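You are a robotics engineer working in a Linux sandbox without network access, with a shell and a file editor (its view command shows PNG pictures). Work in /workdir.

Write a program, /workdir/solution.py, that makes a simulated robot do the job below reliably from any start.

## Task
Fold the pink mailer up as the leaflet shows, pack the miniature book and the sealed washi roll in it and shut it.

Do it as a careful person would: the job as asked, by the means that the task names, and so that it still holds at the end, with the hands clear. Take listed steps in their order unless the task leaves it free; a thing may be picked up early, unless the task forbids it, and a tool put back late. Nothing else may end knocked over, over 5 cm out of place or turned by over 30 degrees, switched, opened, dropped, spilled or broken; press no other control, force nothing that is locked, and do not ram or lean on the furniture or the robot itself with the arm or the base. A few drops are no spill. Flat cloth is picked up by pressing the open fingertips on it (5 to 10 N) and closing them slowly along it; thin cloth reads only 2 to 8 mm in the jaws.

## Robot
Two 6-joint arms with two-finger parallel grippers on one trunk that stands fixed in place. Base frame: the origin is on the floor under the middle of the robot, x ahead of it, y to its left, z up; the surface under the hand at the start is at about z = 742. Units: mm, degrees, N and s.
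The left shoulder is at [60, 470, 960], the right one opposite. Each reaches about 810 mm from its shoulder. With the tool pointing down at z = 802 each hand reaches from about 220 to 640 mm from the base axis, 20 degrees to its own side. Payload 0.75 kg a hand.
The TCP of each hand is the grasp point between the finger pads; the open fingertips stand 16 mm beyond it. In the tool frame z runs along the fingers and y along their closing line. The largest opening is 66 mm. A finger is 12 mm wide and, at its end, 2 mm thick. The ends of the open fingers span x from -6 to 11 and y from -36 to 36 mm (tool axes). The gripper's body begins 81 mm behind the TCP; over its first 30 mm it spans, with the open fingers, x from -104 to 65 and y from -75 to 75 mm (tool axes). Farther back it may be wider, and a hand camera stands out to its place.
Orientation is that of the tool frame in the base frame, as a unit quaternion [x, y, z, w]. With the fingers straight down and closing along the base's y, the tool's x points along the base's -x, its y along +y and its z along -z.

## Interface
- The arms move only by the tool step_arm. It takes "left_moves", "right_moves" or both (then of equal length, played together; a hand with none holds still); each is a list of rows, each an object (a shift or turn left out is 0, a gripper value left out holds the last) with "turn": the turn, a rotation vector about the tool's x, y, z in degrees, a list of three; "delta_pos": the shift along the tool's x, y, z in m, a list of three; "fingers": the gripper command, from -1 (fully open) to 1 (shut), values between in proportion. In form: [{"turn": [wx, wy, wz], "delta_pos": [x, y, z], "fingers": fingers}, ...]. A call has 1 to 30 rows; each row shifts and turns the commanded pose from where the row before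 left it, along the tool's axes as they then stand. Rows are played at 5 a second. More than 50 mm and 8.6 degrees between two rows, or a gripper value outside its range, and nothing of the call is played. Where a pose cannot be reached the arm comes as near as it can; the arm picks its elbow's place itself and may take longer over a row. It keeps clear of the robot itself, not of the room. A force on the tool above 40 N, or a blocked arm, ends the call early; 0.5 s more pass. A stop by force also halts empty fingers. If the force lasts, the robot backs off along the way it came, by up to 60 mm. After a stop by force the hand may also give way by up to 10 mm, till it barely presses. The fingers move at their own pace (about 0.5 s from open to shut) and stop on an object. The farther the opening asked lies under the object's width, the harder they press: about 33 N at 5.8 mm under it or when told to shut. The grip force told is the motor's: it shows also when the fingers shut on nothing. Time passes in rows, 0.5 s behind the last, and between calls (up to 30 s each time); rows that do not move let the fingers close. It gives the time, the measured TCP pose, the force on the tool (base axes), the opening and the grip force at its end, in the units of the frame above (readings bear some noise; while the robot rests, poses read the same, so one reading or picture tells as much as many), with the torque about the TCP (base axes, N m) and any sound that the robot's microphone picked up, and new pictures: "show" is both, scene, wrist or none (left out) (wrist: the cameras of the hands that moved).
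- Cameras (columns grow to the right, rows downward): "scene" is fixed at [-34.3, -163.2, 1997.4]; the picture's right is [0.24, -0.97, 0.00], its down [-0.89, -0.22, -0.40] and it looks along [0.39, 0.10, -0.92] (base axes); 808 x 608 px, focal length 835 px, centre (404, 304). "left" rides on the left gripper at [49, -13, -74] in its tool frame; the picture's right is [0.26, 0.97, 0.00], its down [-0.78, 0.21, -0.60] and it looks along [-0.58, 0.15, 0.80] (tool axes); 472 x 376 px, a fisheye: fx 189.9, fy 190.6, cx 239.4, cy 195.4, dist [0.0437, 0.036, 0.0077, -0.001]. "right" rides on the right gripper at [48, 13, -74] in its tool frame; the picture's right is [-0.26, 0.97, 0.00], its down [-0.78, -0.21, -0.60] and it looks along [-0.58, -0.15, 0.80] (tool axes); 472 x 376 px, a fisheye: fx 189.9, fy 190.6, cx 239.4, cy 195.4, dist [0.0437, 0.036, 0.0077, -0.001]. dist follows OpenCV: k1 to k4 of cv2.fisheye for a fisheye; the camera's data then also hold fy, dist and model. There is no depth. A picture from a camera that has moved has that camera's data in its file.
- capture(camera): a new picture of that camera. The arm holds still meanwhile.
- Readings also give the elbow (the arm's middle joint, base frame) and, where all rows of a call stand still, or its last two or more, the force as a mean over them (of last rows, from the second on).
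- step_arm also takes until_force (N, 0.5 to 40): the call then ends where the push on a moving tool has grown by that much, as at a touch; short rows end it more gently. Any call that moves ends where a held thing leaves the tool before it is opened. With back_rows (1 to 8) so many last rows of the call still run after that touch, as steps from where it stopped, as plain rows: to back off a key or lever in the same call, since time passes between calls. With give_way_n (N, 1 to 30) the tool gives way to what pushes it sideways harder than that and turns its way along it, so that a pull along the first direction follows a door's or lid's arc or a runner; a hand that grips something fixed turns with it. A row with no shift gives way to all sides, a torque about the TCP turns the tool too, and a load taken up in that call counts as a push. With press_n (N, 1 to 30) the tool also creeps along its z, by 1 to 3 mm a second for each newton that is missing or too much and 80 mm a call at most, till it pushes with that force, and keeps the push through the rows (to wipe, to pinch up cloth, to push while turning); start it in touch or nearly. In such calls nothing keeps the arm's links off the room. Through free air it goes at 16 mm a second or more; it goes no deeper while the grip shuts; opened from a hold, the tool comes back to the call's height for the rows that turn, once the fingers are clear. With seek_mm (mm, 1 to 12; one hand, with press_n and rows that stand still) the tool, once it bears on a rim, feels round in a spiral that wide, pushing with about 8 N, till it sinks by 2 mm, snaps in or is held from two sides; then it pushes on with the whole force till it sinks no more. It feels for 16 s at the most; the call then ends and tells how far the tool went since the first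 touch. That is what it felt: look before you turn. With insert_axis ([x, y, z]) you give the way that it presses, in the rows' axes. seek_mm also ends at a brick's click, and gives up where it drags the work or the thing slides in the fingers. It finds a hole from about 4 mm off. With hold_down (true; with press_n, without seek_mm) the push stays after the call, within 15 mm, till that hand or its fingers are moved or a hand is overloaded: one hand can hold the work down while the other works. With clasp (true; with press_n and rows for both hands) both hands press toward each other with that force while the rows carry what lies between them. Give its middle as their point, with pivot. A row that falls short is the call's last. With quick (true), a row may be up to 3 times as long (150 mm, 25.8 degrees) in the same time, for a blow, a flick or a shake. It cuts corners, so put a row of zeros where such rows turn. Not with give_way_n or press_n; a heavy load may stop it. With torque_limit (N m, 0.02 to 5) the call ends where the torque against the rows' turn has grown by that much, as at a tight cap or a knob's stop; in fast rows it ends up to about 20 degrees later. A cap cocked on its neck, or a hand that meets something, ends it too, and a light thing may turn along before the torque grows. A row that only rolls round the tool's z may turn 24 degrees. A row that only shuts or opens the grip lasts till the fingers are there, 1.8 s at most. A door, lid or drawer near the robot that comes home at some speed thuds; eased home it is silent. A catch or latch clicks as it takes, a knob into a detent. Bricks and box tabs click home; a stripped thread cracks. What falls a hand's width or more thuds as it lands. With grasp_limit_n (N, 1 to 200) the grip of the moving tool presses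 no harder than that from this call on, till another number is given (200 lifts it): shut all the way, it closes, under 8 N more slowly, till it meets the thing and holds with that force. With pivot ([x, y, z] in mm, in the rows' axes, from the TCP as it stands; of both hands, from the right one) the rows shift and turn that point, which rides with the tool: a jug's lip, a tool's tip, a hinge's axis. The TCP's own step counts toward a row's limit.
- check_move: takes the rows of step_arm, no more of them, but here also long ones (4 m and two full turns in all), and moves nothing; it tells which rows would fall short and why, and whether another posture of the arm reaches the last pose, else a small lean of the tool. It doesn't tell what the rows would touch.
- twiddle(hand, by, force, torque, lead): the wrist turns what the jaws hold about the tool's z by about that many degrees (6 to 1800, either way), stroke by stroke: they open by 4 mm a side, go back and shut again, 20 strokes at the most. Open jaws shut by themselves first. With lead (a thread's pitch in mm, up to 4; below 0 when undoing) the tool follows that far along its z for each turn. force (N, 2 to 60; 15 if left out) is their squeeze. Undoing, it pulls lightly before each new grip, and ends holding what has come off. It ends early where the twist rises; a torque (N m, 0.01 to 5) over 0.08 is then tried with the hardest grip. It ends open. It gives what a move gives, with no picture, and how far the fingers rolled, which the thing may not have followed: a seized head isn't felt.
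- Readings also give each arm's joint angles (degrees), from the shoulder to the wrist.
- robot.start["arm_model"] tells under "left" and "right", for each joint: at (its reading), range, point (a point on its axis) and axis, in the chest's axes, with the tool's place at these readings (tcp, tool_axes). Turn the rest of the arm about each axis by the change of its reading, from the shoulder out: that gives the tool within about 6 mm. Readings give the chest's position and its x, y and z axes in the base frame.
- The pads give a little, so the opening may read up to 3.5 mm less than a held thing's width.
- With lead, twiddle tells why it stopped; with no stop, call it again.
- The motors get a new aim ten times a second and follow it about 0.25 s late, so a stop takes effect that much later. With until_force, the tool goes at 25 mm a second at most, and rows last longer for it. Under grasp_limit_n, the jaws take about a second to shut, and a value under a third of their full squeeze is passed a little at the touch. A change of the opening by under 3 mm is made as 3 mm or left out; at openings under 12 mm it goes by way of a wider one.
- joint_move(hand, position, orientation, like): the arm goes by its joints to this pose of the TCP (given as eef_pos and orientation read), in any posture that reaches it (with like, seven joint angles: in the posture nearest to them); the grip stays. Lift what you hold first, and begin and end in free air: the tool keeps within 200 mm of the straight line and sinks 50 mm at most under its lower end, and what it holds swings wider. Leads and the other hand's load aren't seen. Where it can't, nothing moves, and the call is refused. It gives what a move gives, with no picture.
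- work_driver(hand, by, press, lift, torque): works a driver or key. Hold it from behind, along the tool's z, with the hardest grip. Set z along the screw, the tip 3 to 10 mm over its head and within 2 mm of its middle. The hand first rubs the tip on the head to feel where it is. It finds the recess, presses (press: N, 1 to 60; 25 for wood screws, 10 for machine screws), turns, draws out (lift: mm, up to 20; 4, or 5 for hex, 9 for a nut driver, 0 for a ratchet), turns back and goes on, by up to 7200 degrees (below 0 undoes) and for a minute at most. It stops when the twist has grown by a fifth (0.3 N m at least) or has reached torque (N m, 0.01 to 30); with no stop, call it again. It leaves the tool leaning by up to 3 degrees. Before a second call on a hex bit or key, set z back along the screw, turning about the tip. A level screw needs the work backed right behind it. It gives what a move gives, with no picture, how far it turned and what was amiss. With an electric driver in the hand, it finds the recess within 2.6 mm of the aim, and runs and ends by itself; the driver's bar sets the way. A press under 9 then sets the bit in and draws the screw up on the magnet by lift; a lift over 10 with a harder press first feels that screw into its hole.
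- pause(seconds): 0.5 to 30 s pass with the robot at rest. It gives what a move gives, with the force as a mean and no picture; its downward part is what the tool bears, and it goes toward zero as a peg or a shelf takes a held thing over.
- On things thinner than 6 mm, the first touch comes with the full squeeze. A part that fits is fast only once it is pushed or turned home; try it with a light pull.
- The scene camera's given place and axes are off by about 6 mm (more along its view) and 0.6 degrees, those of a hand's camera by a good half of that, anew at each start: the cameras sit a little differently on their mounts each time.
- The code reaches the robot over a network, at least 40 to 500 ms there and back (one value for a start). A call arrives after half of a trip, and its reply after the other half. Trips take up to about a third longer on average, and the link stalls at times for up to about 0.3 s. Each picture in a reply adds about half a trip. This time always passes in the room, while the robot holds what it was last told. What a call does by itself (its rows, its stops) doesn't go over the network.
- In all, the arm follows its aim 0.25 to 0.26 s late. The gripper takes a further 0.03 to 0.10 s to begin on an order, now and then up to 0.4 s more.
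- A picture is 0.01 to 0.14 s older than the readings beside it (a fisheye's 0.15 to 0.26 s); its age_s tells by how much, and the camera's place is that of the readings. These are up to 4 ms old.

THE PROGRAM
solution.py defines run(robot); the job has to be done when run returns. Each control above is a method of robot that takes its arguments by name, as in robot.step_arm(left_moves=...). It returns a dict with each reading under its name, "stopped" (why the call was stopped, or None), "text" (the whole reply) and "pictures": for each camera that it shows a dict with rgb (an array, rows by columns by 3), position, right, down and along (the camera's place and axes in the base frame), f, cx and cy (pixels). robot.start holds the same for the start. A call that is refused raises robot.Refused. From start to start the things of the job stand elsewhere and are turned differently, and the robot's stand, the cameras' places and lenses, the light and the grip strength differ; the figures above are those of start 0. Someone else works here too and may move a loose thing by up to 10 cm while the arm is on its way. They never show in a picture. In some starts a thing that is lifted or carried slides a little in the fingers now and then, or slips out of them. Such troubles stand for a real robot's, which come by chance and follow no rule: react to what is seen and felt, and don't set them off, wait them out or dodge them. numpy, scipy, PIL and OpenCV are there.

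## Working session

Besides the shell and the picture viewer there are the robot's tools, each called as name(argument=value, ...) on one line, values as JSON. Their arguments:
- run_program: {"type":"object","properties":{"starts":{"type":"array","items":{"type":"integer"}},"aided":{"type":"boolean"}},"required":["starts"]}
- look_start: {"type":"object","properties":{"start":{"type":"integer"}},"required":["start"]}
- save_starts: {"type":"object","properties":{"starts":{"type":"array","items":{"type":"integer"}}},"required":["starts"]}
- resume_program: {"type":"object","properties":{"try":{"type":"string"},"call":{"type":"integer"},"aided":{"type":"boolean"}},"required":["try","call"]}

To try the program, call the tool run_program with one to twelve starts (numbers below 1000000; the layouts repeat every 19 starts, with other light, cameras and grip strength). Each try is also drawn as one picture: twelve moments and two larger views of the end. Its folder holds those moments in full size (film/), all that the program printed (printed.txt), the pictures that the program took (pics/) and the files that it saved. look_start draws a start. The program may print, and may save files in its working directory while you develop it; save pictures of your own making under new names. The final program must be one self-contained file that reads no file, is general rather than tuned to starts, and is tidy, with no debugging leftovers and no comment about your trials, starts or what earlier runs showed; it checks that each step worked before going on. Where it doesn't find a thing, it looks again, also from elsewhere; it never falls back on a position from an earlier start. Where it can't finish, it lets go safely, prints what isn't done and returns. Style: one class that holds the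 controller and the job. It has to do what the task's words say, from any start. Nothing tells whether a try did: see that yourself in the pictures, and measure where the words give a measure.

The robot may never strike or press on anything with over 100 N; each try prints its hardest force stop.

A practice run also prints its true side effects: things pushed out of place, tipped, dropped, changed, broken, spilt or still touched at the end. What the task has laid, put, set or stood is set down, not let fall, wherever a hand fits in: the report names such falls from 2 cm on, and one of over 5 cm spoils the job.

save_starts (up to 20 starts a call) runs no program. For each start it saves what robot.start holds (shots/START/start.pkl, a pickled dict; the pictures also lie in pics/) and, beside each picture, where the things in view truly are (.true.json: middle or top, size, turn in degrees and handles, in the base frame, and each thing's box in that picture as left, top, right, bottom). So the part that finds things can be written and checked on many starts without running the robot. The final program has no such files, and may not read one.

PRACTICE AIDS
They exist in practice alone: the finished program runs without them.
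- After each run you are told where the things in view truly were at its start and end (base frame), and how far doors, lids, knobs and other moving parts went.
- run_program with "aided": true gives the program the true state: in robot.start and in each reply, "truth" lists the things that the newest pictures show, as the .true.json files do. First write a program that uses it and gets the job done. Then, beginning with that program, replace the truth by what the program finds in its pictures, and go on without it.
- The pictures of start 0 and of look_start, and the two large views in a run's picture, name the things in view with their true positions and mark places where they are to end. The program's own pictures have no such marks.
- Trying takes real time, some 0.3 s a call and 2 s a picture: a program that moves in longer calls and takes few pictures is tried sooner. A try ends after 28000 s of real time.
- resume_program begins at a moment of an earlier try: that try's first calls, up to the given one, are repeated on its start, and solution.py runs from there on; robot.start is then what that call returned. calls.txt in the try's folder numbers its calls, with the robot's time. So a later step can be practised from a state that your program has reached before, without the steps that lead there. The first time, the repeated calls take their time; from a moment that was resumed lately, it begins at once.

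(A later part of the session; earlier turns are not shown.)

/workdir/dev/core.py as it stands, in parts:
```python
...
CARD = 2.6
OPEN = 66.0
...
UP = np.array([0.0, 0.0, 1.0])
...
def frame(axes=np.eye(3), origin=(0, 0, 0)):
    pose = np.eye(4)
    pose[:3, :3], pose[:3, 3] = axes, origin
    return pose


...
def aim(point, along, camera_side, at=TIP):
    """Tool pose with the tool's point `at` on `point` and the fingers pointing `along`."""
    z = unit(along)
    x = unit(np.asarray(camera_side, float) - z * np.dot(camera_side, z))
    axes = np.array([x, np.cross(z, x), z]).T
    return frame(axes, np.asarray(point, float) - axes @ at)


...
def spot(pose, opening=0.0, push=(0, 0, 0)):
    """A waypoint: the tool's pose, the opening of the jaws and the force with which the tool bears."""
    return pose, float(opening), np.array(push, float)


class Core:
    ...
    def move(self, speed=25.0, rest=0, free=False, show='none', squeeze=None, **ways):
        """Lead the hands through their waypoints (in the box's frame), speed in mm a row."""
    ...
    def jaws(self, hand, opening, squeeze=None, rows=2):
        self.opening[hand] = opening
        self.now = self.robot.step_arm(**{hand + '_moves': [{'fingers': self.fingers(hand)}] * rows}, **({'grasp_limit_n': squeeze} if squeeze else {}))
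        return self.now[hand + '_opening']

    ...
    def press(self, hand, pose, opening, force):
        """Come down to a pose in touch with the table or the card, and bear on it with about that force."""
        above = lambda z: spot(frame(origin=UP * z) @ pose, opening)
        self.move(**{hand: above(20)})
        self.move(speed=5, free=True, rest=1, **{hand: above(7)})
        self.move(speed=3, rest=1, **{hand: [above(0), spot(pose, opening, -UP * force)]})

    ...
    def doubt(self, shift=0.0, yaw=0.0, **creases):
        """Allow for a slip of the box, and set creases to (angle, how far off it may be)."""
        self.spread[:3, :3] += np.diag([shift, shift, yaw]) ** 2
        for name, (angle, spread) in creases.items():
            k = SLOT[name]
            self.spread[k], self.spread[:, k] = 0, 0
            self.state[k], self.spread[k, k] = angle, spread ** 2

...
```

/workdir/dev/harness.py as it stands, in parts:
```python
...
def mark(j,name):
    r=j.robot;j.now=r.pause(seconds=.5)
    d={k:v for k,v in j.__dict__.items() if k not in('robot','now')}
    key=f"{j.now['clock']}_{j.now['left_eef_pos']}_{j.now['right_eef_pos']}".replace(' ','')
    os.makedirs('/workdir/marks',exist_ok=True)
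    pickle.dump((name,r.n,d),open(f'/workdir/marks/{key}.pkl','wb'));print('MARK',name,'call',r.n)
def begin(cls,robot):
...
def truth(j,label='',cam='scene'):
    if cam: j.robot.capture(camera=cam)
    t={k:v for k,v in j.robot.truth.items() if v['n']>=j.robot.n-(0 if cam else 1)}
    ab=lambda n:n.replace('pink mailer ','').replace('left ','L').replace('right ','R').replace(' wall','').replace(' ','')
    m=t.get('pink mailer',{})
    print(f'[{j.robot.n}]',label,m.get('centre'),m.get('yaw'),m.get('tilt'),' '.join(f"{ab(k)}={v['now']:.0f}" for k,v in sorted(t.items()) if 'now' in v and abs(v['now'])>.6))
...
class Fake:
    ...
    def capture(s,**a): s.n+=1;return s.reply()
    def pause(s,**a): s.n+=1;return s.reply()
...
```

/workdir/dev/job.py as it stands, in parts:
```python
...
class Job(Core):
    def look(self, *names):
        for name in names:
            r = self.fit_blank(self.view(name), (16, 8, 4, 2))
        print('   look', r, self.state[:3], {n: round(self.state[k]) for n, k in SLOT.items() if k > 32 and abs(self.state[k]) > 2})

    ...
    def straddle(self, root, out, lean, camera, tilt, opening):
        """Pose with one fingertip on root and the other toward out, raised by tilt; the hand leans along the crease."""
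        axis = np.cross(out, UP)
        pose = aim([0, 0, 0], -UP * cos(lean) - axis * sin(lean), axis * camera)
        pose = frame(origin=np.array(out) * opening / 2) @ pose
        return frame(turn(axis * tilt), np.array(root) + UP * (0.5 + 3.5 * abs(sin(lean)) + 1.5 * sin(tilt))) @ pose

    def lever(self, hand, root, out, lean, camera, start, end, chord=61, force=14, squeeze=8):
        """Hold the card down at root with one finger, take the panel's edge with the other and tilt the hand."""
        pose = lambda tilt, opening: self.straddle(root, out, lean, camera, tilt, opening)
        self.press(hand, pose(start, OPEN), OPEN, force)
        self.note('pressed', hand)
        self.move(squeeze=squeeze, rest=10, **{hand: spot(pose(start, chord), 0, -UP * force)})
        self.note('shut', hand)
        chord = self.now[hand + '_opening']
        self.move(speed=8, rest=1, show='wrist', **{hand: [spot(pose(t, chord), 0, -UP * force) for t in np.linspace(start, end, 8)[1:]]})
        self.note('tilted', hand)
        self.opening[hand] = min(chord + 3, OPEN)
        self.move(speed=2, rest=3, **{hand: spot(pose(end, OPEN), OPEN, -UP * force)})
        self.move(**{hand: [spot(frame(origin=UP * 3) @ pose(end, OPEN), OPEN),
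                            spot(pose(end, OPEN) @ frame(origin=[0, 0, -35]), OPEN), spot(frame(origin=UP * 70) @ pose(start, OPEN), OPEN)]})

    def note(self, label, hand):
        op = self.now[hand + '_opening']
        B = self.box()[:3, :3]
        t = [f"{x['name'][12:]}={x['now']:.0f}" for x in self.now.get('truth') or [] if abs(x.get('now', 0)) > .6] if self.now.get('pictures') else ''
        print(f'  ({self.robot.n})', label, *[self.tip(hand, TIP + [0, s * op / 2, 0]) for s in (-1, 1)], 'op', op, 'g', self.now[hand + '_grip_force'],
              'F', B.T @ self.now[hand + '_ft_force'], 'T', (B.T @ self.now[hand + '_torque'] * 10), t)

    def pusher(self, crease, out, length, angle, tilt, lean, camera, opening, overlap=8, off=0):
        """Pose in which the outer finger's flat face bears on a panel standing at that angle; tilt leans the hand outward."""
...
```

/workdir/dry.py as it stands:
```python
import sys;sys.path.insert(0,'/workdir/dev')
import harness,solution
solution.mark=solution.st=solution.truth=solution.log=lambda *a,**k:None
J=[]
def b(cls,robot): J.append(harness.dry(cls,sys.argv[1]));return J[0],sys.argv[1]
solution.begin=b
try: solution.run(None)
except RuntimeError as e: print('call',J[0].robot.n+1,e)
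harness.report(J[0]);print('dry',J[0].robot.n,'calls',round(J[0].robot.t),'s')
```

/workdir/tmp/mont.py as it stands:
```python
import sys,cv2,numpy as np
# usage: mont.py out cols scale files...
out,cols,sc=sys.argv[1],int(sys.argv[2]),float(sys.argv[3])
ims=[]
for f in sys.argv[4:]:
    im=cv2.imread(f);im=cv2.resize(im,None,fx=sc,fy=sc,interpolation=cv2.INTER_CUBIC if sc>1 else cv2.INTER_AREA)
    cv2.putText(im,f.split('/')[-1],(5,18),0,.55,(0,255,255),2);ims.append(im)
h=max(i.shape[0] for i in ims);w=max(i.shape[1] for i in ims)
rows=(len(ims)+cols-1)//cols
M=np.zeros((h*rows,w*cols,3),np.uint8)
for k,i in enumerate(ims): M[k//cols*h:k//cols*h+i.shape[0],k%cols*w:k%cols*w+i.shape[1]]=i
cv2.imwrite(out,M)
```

```bash
cd /workdir && python3 - <<'EOF'
s=open('dev/job.py').read()
a=s.index("    def lever(");b=s.index("    def note(")
s=s[:a]+'''    def lever(self, hand, edge, out, length, lean, camera, end=45, force=14, squeeze=8):
        """Hold the card down behind a crease with one finger, take the panel's edge with the other and tilt the hand."""
        out = np.array(out, float)
        chord = min(length + 8, OPEN)
        root = np.array([*edge, CARD]) - out * (chord + 2)
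        pose = lambda tilt, opening, shift=(0, 0, 0): frame(origin=shift) @ self.straddle(root, out, lean, camera, tilt, opening)
        self.move(**{hand: spot(pose(-4, chord, out * 7 + UP * 25), chord)})
        self.move(speed=5, free=True, rest=1, **{hand: spot(pose(-4, chord, out * 7 + UP * 8), chord)})
        self.move(speed=2, rest=1, **{hand: [spot(pose(-4, chord, out * 7 + UP), chord), spot(pose(-4, chord, UP), chord)]})
        self.note('met', hand)
        self.move(speed=2, rest=1, **{hand: [spot(pose(-1.7, chord), chord), spot(pose(-1.7, chord), chord, -UP * force)]})
        self.note('pressed', hand)
        self.jaws(hand, 0, squeeze, 8)
        self.note('shut', hand)
        held = self.now[hand + '_opening']
        self.move(speed=8, rest=1, show='wrist', **{hand: [spot(pose(t, held - t / 30), 0, -UP * force) for t in np.linspace(-1.7, end, 8)[1:]]})
        self.note('tilted', hand)
        self.opening[hand] = min(held + 2, OPEN)
        self.move(speed=2, rest=3, **{hand: spot(pose(end, OPEN), OPEN, -UP * force)})
        self.move(**{hand: [spot(pose(end, OPEN, UP * 3), OPEN), spot(pose(end, OPEN) @ frame(origin=[0, 0, -35]), OPEN), spot(pose(0, OPEN, UP * 70), OPEN)]})

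'''+s[b:]
open('dev/job.py','w').write(s)
EOF
cat > solution.py <<'EOF'
import sys; sys.path.insert(0,'/workdir/dev')
from job import *
from harness import *
def run(robot):
    j,at=begin(Job,robot)
    j.move(left=spot(j.straddle([78,80,100],[0,1,0],-10,-1,0,OPEN),OPEN))
    j.lever('left',[78,135],[0,1,0],50,-10,-1)
    j.doubt(3,2,**{'left back ear':(18,4)});j.look('left','right');truth(j,'ear',None)
    hold=aim([83,-30,CARD+1],[.1,.5,-1],[0,-1,0])
    j.move(right=spot(frame(origin=UP*80)@hold,0))
    j.press('right',hold,0,12)
    mark(j,'held')
    rest=18
    def P(a,**k):
        op=np.interp(a,[90,130],[50,20])
        return spot(j.pusher((78,85),(0,1,0),50,a,np.interp(a,[20,100],[30,0]),-10,-1,op,**k),op)
    for top in (60,90,90,120,150,170):
        a=P(rest,off=6,overlap=12)
        j.move(left=[spot(frame(origin=UP*50)@a[0],50),a])
        j.move(speed=5,rest=2,show='wrist',left=[P(x,overlap=12) for x in np.arange(rest,top+.1,(top-rest)/12)])
        j.note(f'top {top}','left')
        if top==90 and rest>35:
            j.robot.pause(seconds=20)
        j.move(speed=8,rest=2,show='wrist',left=[P(x,off=3,overlap=12) for x in np.linspace(top,.6*(top-15)-10,6)])
        j.note('back','left')
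        rest=([t['now'] for t in j.now.get('truth',[]) if t['name'].endswith('left back ear')] or [.6*(top-15)])[0]
        j.move(left=spot(frame(origin=UP*50)@P(rest,off=8)[0],50))
    mark(j,'t')
EOF
python3 dry.py slid2 | grep -v "^  (" | tail -20
```

```text
call 34 OUT OF REACH left [436.  72. 760.] 20.0 [ 55.  70.  30. -24.  96.  54.]
call hands lowL lowR xmin reachL reachR j5L j5R j6L j6R
dry 33 calls 10 s
```

```bash
cd /workdir && sed -i 's/\[78,80,100\],\[0,1,0\],-10/[-78,80,100],[0,1,0],0/; s/\[78,135\],\[0,1,0\],50,-10/[-78,135],[0,1,0],50,0/; s/left back ear/left front ear/g; s/(78,85)/(-78,85)/; s/\[30,0\]),-10/[30,0]),0/; s/aim(\[83,-30,CARD+1\],\[.1,.5,-1\],\[0,-1,0\])/aim([-70,-50,CARD+1],[0,.6,-1],[0,-1,0])/' solution.py && python3 dry.py slid2 | grep -v "^  (" | tail -20
```

```text
call 34 OUT OF REACH left [283.  69. 757.] 10.1 [ 68.  70.  39. -17. 112.  67.]
call hands lowL lowR xmin reachL reachR j5L j5R j6L j6R
dry 33 calls 10 s
```

```bash
cd /workdir && sed -i 's/\[-78,80,100\],\[0,1,0\],0/[78,80,100],[0,1,0],-30/; s/\[-78,135\],\[0,1,0\],50,0,-1/[78,135],[0,1,0],50,-30,-1,36/; s/left front ear/left back ear/g; s/(-78,85)/(78,85)/; s/\[30,0\]),0/[30,0]),-20/; s/aim(\[-70,-50,CARD+1\]/aim([70,-50,CARD+1]/; s/rest=18/rest=13/' solution.py && python3 dry.py slid2 | grep -v "^  (" | tail -20
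```

```text
call hands lowL lowR xmin reachL reachR j5L j5R j6L j6R
34 [ 58   9 236 305  38 210  34  62  87 124]
35 [ 59  10 236 305  40 210  79  62 109 124]
41 [ 49  34  48 343 171 125   9  35  98  94]
42 [ 41  35  48 343 162 125   9  35 117  94]
43 [ 44  39  48 343 164 125   9  35 117  94]
44 [ 88  60  48 343 207 125  10  35 154  94]
45 [ 84  49  48 343 205 125   9  35 153  94]
46 [  1  50  48 343 114 125   9  35 110  94]
47 [  4  60  48 343 117 125  11  35 110  94]
50 [  1  72  48 343 114 125  16  35 110  94]
52 [  4  60  48 343 117 125  11  35 110  94]
55 [  2  72  48 343  98 125  16  35 110  94]
56 [  2  80  48 343 100 125  21  35 110  94]
59 [  2  84  48 342  90 125  27  35 109  94]
60 [  2  84  48 342  92 125  32  35 109  94]
63 [  2  72  48 342  86 125  38  35 108  94]
64 [  2  72  48 342  88 125  39  35 108  94]
65 [ 10 119  48 352 111 125  43  35 112  94]
dry 65 calls 84 s
```

```bash
cd /workdir && sed -i 's/aim(\[70,-50,CARD+1\],\[0,.6,-1\],\[0,-1,0\])/aim([80,-65,CARD+1],[0,.7,-1],[-1,0,0])/; s/\[30,0\]),-20/[30,0]),-10/' solution.py && python3 dry.py slid2 | grep -v "^  (" | tail -20
```

```text
   look None [357.7   5.5  -0.4] {'left back ear': 18}
call hands lowL lowR xmin reachL reachR j5L j5R j6L j6R
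34 [ 58   9 236 305  38 210  34  62  87 124]
35 [ 59  10 236 305  40 210  79  62 109 124]
dry 65 calls 82 s
```

resume_program(try="runs/024_start10", call=27, aided=true)

```text
start 10: the program ran to its end; ended at 155 s after 41 calls; force stops 0; side effects: mailer back is still touched; picture: runs/026_start10/film.png
truly, at the start (base frame, mm): pink mailer middle [316.0, 61.0, 743.0], turned -92.0 degrees; miniature book middle [476.0, -193.0, 751.0], turned 166.0 degrees; pink mailer inside top [320.0, 61.0, 745.0], turned -92.0 degrees; sealed washi roll middle [553.0, 236.0, 750.0], turned -68.0 degrees; pink mailer left inner wall middle [322.0, 244.0, 743.0], turned to 0.0 degrees (shut 90.0, open 0.0); pink mailer left wall top middle [321.0, 212.0, 743.0], turned to 0.0 degrees (shut 90.0, open 0.0); pink mailer left back ear middle [402.0, 167.0, 743.0], turned to 0.0 degrees (shut 90.0, open 0.0); pink mailer left outer wall middle [320.0, 179.0, 743.0], turned to -0.0 degrees (shut 90.0, open 0.0); folded blue t-shirt middle [369.0, 420.0, 773.0], turned -89.0 degrees; pink mailer left lid wing middle [485.0, 154.0, 743.0], turned to 0.0 degrees (shut 90.0, open 0.0); pink mailer left front ear middle [238.0, 172.0, 743.0], turned to -0.0 degrees (shut 90.0, open 0.0); folded blue t-shirt middle [379.0, 424.0, 752.0], turned -91.0 degrees; pink mailer right wall top middle [311.0, -90.0, 743.0], turned to 0.0 degrees (shut 90.0, open 0.0); pink mailer right inner wall middle [310.0, -122.0, 743.0], turned to 0.0 degrees (shut 90.0, open 0.0); pink mailer right outer wall middle [312.0, -57.0, 743.0], turned to -0.0 degrees (shut 90.0, open 0.0); pink mailer right back ear middle [395.0, -50.0, 743.0], turned to 0.0 degrees (shut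 90.0, open 0.0)
truly, at the end (base frame, mm): pink mailer middle [363.0, 6.0, 744.0], turned -92.0 degrees; miniature book middle [476.0, -193.0, 751.0], turned 166.0 degrees; pink mailer inside top [367.0, 5.0, 745.0], turned -92.0 degrees; sealed washi roll middle [553.0, 236.0, 750.0], turned -68.0 degrees; pink mailer right back ear middle [440.0, -106.0, 744.0], turned to 0.0 degrees (shut 90.0, open 0.0); pink mailer back wall middle [446.0, 2.0, 743.0], turned to 0.0 degrees (shut 90.0, open 0.0); pink mailer right lid wing middle [524.0, -100.0, 744.0], turned to 0.0 degrees (shut 90.0, open 0.0); pink mailer left back ear middle [448.0, 87.0, 767.0], turned to 90.6 degrees (shut 90.0, open 0.0); pink mailer right outer wall middle [358.0, -112.0, 744.0], turned to 0.0 degrees (shut 90.0, open 0.0); pink mailer lid middle [528.0, -2.0, 743.0], turned to 0.0 degrees (shut 90.0, open 0.0); pink mailer right wall top middle [356.0, -145.0, 744.0], turned to -0.0 degrees (shut 90.0, open 0.0); pink mailer left outer wall middle [368.0, 123.0, 744.0], turned to 0.0 degrees (shut 90.0, open 0.0); pink mailer right inner wall middle [355.0, -177.0, 744.0], turned to -0.0 degrees (shut 90.0, open 0.0); pink mailer left lid wing middle [533.0, 97.0, 744.0], turned to 0.1 degrees (shut 90.0, open 0.0); pink mailer left wall top middle [369.0, 156.0, 744.0], turned to -0.0 degrees (shut 90.0, open 0.0); pink mailer left inner wall middle [370.0, 189.0, 744.0], turned to -0.0 degrees (shut 90.0, open 0.0)
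truly, parts that move: pink mailer left inner wall turns from 90 (shut) to 0 (open) degrees: 0 at the start, 0 to 0 on the way, -0 at the end; pink mailer left wall top turns from 90 (shut) to 0 (open) degrees: 0 at the start, 0 to 0 on the way, -0 at the end; pink mailer left back ear turns from 90 (shut) to 0 (open) degrees: 0 at the start, 0 to 166.7 on the way, 90.6 at the end; pink mailer left outer wall turns from 90 (shut) to 0 (open) degrees: -0 at the start, -0 to 0.1 on the way, 0 at the end; pink mailer left lid wing turns from 90 (shut) to 0 (open) degrees: 0 at the start, 0 to 0.1 on the way, 0.1 at the end; pink mailer left front ear turns from 90 (shut) to 0 (open) degrees: -0 at the start, -0 to -0 on the way, 0 at the end; pink mailer right wall top turns from 90 (shut) to 0 (open) degrees: 0 at the start, 0 to 0 on the way, -0 at the end; pink mailer right inner wall turns from 90 (shut) to 0 (open) degrees: 0 at the start, 0 to 0 on the way, -0 at the end
RESUME slid2 0.3
  (31) met [77.1 74.8  6.2] [ 77.2 132.1   2.2] op 57.5 g 0.7 F [-3.9  3.5  2.3] T [ 1.4 -0.3  0.4] 
  (32) pressed [75.9 75.4  4.5] [ 75.1 133.3   2.2] op 58.0 g 0.6 F [ 1.   0.2 15.6] T [-3.1 -0.5 -0.4] 
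  (33) shut [76.1 75.9  4.5] [ 75.1 131.8   2.4] op 55.9 g 7.6 F [-0.6  1.4 17.3] T [-6.9  0.3 -1.1] 
  (34) tilted [76.1 79.2  5. ] [ 75.7 117.9  33.1] op 47.9 g 5.2 F [-3.7  8.1 17.1] T [-2.1  0.7 -0.2] ['left back ear=40']
   look (140, 0.27) [357.7   0.3  -1.9] {'left back ear': 14}
[38] ear [360.0, 5.0, 744.0] -91.0 0 Lbackear=16
MARK held call 43
  (45) top 60 [78.  59.3 47. ] [ 78.1 106.8  34.2] op 49.1 g 0.0 F [-4.3  4.3  2. ] T [-1.5 -0.6  0.6] ['left back ear=8']
  (46) back [78.6 85.9 30.4] [ 78.7 128.3   5.8] op 49.1 g 0.1 F [ 1.  -1.1  2.4] T [ 0.2  0.7 -0.6] ['left back ear=2']
  (49) top 90 [77.7 36.6 44.7] [77.6 85.6 41.2] op 49.1 g 0.1 F [-5.1  5.6 -0.1] T [-1.6 -0.5  0. ] ['left back ear=8']
  (50) back [77.6 78.3 34. ] [ 77.5 123.1  13.9] op 49.1 g 0.0 F [ 5.5 -3.8 -2.7] T [ 0.9  1.6 -0.6] ['left back ear=8']
  (53) top 90 [78.5 38.5 44.1] [78.2 87.8 40.8] op 49.4 g 0.3 F [-4.4  6.   0.6] T [-1.1 -0.3 -0.4] ['left back ear=85']
  (54) back [77.8 79.4 34.4] [ 77.8 124.1  14.1] op 49.1 g 0.0 F [ 4.5 -3.8 -2.7] T [ 0.6  0.6 -0.7] ['left back ear=42']
  (57) top 120 [80.  39.1 37.7] [80.  66.2 37.7] op 27.1 g 0.6 F [-4.9  5.1  0.2] T [-0.5 -0.7 -0.5] ['left back ear=116']
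  (58) back [77.9 67.5 40.1] [ 77.7 116.   25. ] op 50.8 g 0.1 F [ 5.7 -5.  -2.7] T [ 1.3  0.4 -0.1] ['left back ear=58']
  (61) top 150 [80.2 32.7 24.6] [80.2 52.2 24.6] op 19.5 g 0.4 F [-5.4  7.9  1.6] T [-0.8 -0.9 -0.1] ['left back ear=144']
  (62) back [77.7 54.3 42.5] [ 77.7 103.2  33.3] op 49.8 g 0.1 F [ 5.4 -5.5 -2.9] T [1.2 0.5 0. ] ['left back ear=77']
  (65) top 170 [79.9 26.2 11. ] [79.9 45.9 10.9] op 19.7 g 0.1 F [-4.7  6.5  2.4] T [0.5 0.7 0.3] ['left back ear=167']
  (66) back [77.2 43.7 41.6] [77.3 92.9 36.1] op 49.6 g 0.1 F [ 4.4 -5.6 -3.1] T [1.3 0.5 0.1] ['left back ear=91']
MARK t call 68
```

```bash
cd /workdir
cat > solution.py <<'EOF'
import sys; sys.path.insert(0,'/workdir/dev')
from job import *
from harness import *
def run(robot):
    j,at=begin(Job,robot)
    def P(a,**k): return spot(j.pusher((78,85),(0,-1,0),50,180-a,0,10,1,20,overlap=14,**k),20)
    def Q(a,**k): return spot(j.pusher((78,85),(0,1,0),50,a,0,-10,-1,30,overlap=14,**k),30)
    def ang(l):
        j.robot.capture(camera='left');print(l,[round(t['now'],1) for k,t in j.robot.truth.items() if k.endswith('left back ear')])
    up=lambda s:spot(frame(origin=UP*60)@s[0],s[1])
    rest=91
    for low in (75,55,30,8):
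        j.move(left=[up(P(100,off=3)),P(100,off=3)])
        j.move(speed=6,rest=1,left=[P(x) for x in np.linspace(100,low,8)]);ang('low')
        j.move(speed=8,rest=1,left=[P(x) for x in np.linspace(low,100,8)]);ang('rest')
        j.move(left=up(P(100)))
        if low==30: j.robot.pause(seconds=20);ang('later')
    j.move(left=[up(Q(25,off=12)),Q(25,off=12)])
    for wait in (0,30):
        j.move(speed=6,rest=1,left=[Q(x) for x in np.linspace(35,120,8)]);ang('high')
        if wait: j.robot.pause(seconds=wait)
        j.move(speed=8,rest=1,left=[Q(x,off=3) for x in np.linspace(120,40,8)]);ang('rest')
EOF
python3 dry.py t | tail -5
```

```text
rest []
high []
rest []
call hands lowL lowR xmin reachL reachR j5L j5R j6L j6R
dry 104 calls 49 s
```

resume_program(try="runs/026_start10", call=68, aided=true)

```text
start 10: the program ran to its end; ended at 261 s after 36 calls; force stops 0; side effects: mailer back is still touched; picture: runs/027_start10/film.png
truly, at the start (base frame, mm): pink mailer middle [316.0, 61.0, 743.0], turned -92.0 degrees; miniature book middle [476.0, -193.0, 751.0], turned 166.0 degrees; pink mailer inside top [320.0, 61.0, 745.0], turned -92.0 degrees; sealed washi roll middle [553.0, 236.0, 750.0], turned -68.0 degrees; pink mailer left inner wall middle [322.0, 244.0, 743.0], turned to 0.0 degrees (shut 90.0, open 0.0); pink mailer left wall top middle [321.0, 212.0, 743.0], turned to 0.0 degrees (shut 90.0, open 0.0); pink mailer left back ear middle [402.0, 167.0, 743.0], turned to 0.0 degrees (shut 90.0, open 0.0); pink mailer left outer wall middle [320.0, 179.0, 743.0], turned to -0.0 degrees (shut 90.0, open 0.0); folded blue t-shirt middle [369.0, 420.0, 773.0], turned -89.0 degrees; pink mailer left lid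 wing middle [485.0, 154.0, 743.0], turned to 0.0 degrees (shut 90.0, open 0.0); pink mailer left front ear middle [238.0, 172.0, 743.0], turned to -0.0 degrees (shut 90.0, open 0.0); folded blue t-shirt middle [379.0, 424.0, 752.0], turned -91.0 degrees; pink mailer right wall top middle [311.0, -90.0, 743.0], turned to 0.0 degrees (shut 90.0, open 0.0); pink mailer right inner wall middle [310.0, -122.0, 743.0], turned to 0.0 degrees (shut 90.0, open 0.0); pink mailer right outer wall middle [312.0, -57.0, 743.0], turned to -0.0 degrees (shut 90.0, open 0.0); pink mailer right back ear middle [395.0, -50.0, 743.0], turned to 0.0 degrees (shut 90.0, open 0.0)
truly, at the end (base frame, mm): pink mailer middle [373.0, 8.0, 744.0], turned -98.0 degrees; miniature book middle [476.0, -193.0, 751.0], turned 166.0 degrees; pink mailer inside top [377.0, 7.0, 745.0], turned -98.0 degrees; sealed washi roll middle [553.0, 236.0, 750.0], turned -68.0 degrees; pink mailer right back ear middle [438.0, -112.0, 744.0], turned to 0.1 degrees (shut 90.0, open 0.0); pink mailer left back ear middle [469.0, 92.0, 764.0], turned to 58.8 degrees (shut 90.0, open 0.0); pink mailer left outer wall middle [390.0, 124.0, 744.0], turned to 0.1 degrees (shut 90.0, open 0.0); pink mailer left wall top middle [395.0, 157.0, 744.0], turned to -0.0 degrees (shut 90.0, open 0.0); pink mailer back wall middle [456.0, -5.0, 743.0], turned to 0.0 degrees (shut 90.0, open 0.0); pink mailer right lid wing middle [523.0, -114.0, 744.0], turned to 0.1 degrees (shut 90.0, open 0.0); pink mailer left inner wall middle [400.0, 189.0, 744.0], turned to -0.0 degrees (shut 90.0, open 0.0); pink mailer right outer wall middle [356.0, -109.0, 744.0], turned to 0.0 degrees (shut 90.0, open 0.0); pink mailer lid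 middle [537.0, -17.0, 744.0], turned to 0.0 degrees (shut 90.0, open 0.0); pink mailer right wall top middle [351.0, -142.0, 744.0], turned to -0.0 degrees (shut 90.0, open 0.0); pink mailer left lid wing middle [552.0, 81.0, 744.0], turned to 0.1 degrees (shut 90.0, open 0.0); pink mailer left front ear middle [308.0, 127.0, 744.0], turned to 0.0 degrees (shut 90.0, open 0.0)
truly, parts that move: pink mailer left inner wall turns from 90 (shut) to 0 (open) degrees: 0 at the start, 0 to 0 on the way, -0 at the end; pink mailer left wall top turns from 90 (shut) to 0 (open) degrees: 0 at the start, 0 to 0 on the way, -0 at the end; pink mailer left back ear turns from 90 (shut) to 0 (open) degrees: 0 at the start, 0 to 166.7 on the way, 58.8 at the end; pink mailer left outer wall turns from 90 (shut) to 0 (open) degrees: -0 at the start, -0 to 0.1 on the way, 0.1 at the end; pink mailer left lid wing turns from 90 (shut) to 0 (open) degrees: 0 at the start, 0 to 0.1 on the way, 0.1 at the end; pink mailer left front ear turns from 90 (shut) to 0 (open) degrees: -0 at the start, -0 to -0 on the way, 0 at the end; pink mailer right wall top turns from 90 (shut) to 0 (open) degrees: 0 at the start, 0 to 0 on the way, -0 at the end; pink mailer right inner wall turns from 90 (shut) to 0 (open) degrees: 0 at the start, 0 to 0 on the way, -0 at the end
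RESUME t 0.4
low [71.9]
rest [78.4]
low [51.0]
rest [78.5]
low [30.1]
rest [77.7]
later [77.8]
low [10.9]
rest [79.2]
high [61.0]
rest [61.0]
high [61.0]
rest [58.8]
```

```bash
cd /workdir
ls runs/026_start10/film; python3 tmp/mont.py tmp/a.png 2 0.8 runs/026_start10/film/03* runs/026_start10/film/11* ; python3 -c "
from PIL import Image;import glob
for f in sorted(glob.glob('runs/026_start10/film/*'))[:1]+['runs/026_start10/film.png']: print(Image.open(f).size)"
```

```text
00_51s.png
01_56s.png
02_69s.png
03_75s.png
04_81s.png
05_93s.png
06_98s.png
07_110s.png
08_119s.png
09_127s.png
10_149s.png
11_155s.png
(640, 400)
(1280, 1000)
```

View /workdir/runs/026_start10/film.png

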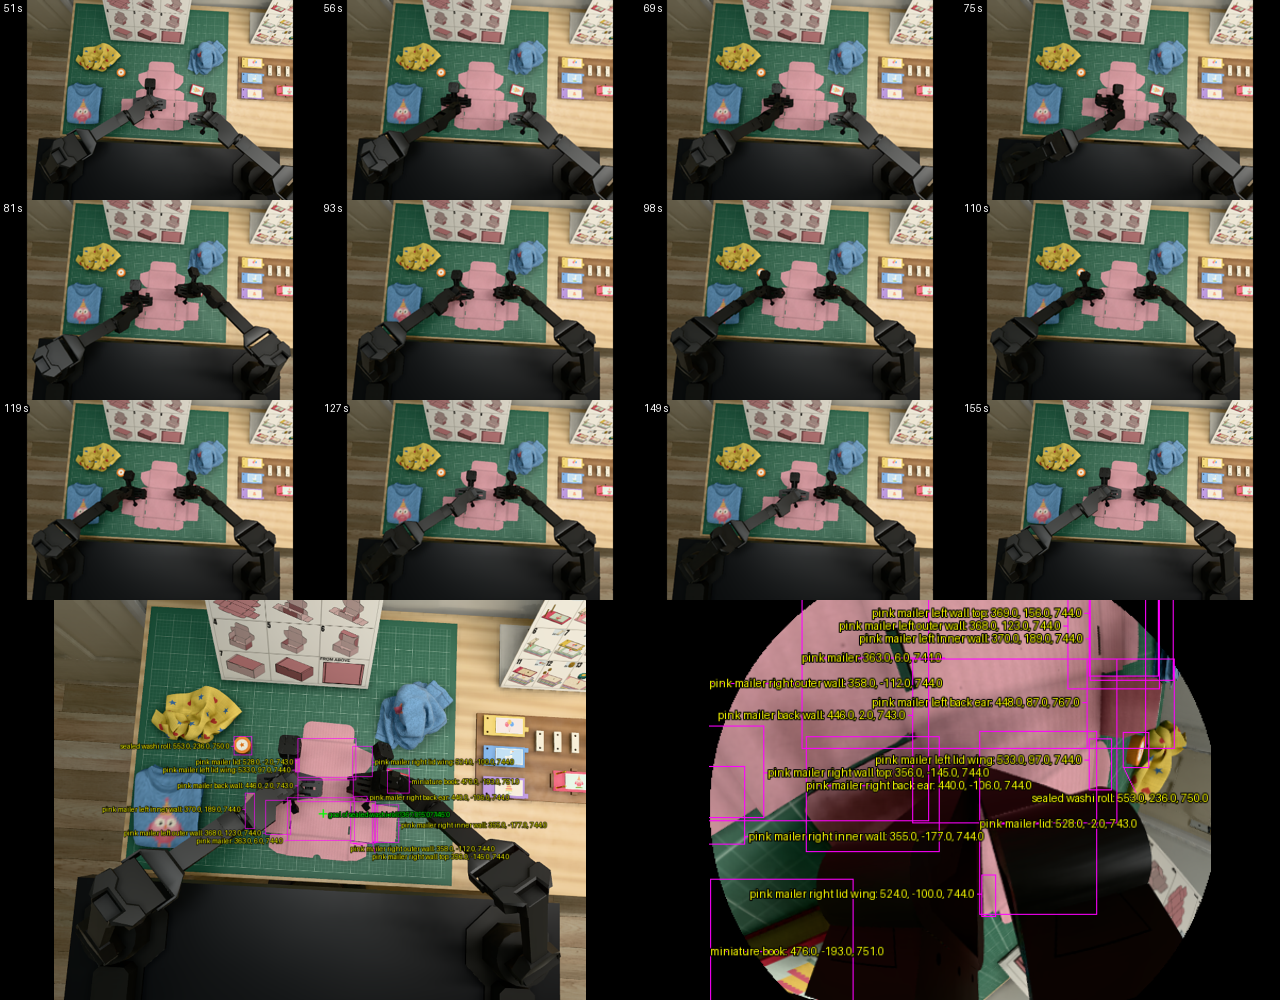

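```bash
cd /workdir && cat tmp/lay.py; python3 tmp/lay.py; ls -t tmp | head -5
```

```text
import sys;sys.path.insert(0,'dev')
from core import *
import json,glob,pickle
ims=[]
S=0.36
def px(p): p=np.asarray(p,float);return np.round(np.stack([(560-p[...,1])*S,(800-p[...,0])*S],-1)).astype(np.int32)
for k in range(19):
    T={}
    for f in glob.glob(f'shots/{k}/pics/*.true.json'):
        for t in json.load(open(f))['things']: T[t['name']+str(t.get('foot_top_z'))]=t
    s=pickle.load(open(f'shots/{k}/start.pkl','rb'));p=s['pictures']['scene']
    j=Core.__new__(Core);j.state=np.zeros(33);j.now=s;v=j.view('scene',s)
    h,w=int(680*S),int(1120*S);g=np.stack(np.broadcast_arrays(800-np.arange(h)[:,None]/S,560-np.arange(w)[None]/S,742.),-1)
    im=sample(p['rgb'],j.project(v,g))[...,::-1].copy()
    o=[]
    for t in T.values():
        n=t['name']
        if n=='pink mailer': P=carry(frame(turn([0,0,t['yaw']+90]),t['centre']),np.c_[OUTLINE,0*OUTLINE[:,0]]);cv2.polylines(im,[px(P)],1,(255,255,255));o.insert(0,('box',t['centre'][:2],t['yaw']+90))
        elif 'mailer' not in n and 'size' in t and 'centre' in t:
            a,b=np.array(t['size'][:2])/2;P=carry(frame(turn([0,0,t.get('yaw',0)]),t['centre']),[[a,b,0],[-a,b,0],[-a,-b,0],[a,-b,0]]);cv2.polylines(im,[px(P)],1,(0,255,255));o.append((n[-5:],t['centre'][:2]))
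        elif 'mailer' not in n: o.append((n,t.get('centre')))
    P=carry(frame(turn([0,0,0]),[360,0,0]),np.c_[OUTLINE,0*OUTLINE[:,0]]);cv2.polylines(im,[px(P)],1,(255,0,0))
    cv2.putText(im,str(k),(5,20),0,.7,(0,255,255),2);ims.append(im);print(k,str(o).replace('.0','').replace("'",''))
ims.append(0*im)
cv2.imwrite('tmp/a.png',np.vstack([np.hstack(ims[i:i+4]) for i in range(0,20,4)]))
a.png
lay.py
an12.py
an11.py
mont.pyTraceback (most recent call last):
  File "/workdir/tmp/lay.py", line 18, in <module>
    if n=='pink mailer': P=carry(frame(turn([0,0,t['yaw']+90]),t['centre']),np.c_[OUTLINE,0*OUTLINE[:,0]]);cv2.polylines(im,[px(P)],1,(255,255,255));o.insert(0,('box',t['centre'][:2],t['yaw']+90))
                                                                                  ^^^^^^^
NameError: name 'OUTLINE' is not defined
```

```bash
cd /workdir && sed -i 's/^ims=\[\]/ims=[]\ndef draw(im,X,c): cv2.polylines(im,[px(carry(X,np.c_[p[3],np.zeros(len(p[3]))])) for p in PANELS.values()],1,c)/; s/P=carry(frame(turn(\[0,0,t\[.yaw.\]+90\]),t\[.centre.\]),np.c_\[OUTLINE,0\*OUTLINE\[:,0\]\]);cv2.polylines(im,\[px(P)\],1,(255,255,255));//; s/P=carry(frame(turn(\[0,0,0\]),\[360,0,0\]).*/draw(im,frame(origin=[365,0,0]),(255,0,0))/' tmp/lay.py && python3 tmp/lay.py
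```

```text
0 [(box, [341, 9], -15), ( book, [458, -277]), ( roll, [524, 143]), (shirt, [369, 320])]
1 [(box, [318, 32], 7), ( book, [523, -151]), ( roll, [498, 223])]
2 [(box, [308, -104], 21), ( book, [392, -404]), ( roll, [551, 99])]
3 [(box, [300, -2], 18), ( book, [436, -261]), ( roll, [512, 220])]
4 [(box, [354, -84], 15), ( book, [502, -374]), ( roll, [589, 106]), (blue t-shirt, [717, -386, 774]), (shirt, [419, 270]), (shirt, [429, 274]), ( page, [524, -655])]
5 [(box, [287, -44], 5), ( book, [470, -245]), ( roll, [549, 131]), (shirt, [369, 320])]
6 [(box, [357, 0], 9), ( book, [522, -271]), ( roll, [586, 165])]
7 [(box, [378, 73], -17), ( book, [508, -198]), ( roll, [584, 242])]
8 [(box, [314, 68], -18), ( book, [513, -156]), ( roll, [479, 252]), (strip, [612, -650]), ( page, [474, -505]), ( page, [562, -505]), (shirt, [369, 420]), (shirt, [379, 425]), ( page, [650, -505])]
9 [(box, [368, 77], -12), ( book, [433, -163]), ( roll, [521, 274]), (shirt, [369, 470]), (yellow napkin, [612, 434, 766]), (shirt, [379, 475])]
10 [(box, [316, 61], -2), ( book, [476, -193]), ( roll, [553, 236]), (shirt, [369, 420]), (shirt, [379, 424])]
11 [(box, [360, -45], -19), ( book, [476, -302]), ( roll, [563, 112])]
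12 [(box, [324, -107], 13), ( book, [442, -346]), ( roll, [535, 88]), (blue t-shirt, [667, -386, 774]), (shirt, [369, 270])]
13 [(box, [345, -8], -7), ( book, [524, -312]), ( roll, [512, 159]), (shirt, [369, 320])]
14 [(box, [336, 109], -18), ( book, [468, -152]), ( roll, [546, 258]), (shirt, [369, 420]), (shirt, [379, 424])]
15 [(box, [325, 6], -15), ( book, [511, -215]), ( roll, [535, 164])]
16 [(box, [285, -51], 0), ( book, [503, -255]), ( roll, [479, 155])]
17 [(box, [301, 24], -12), ( book, [428, -258]), ( roll, [550, 189])]
18 [(box, [310, -105], 23), ( book, [481, -353]), ( roll, [542, 108])]
```

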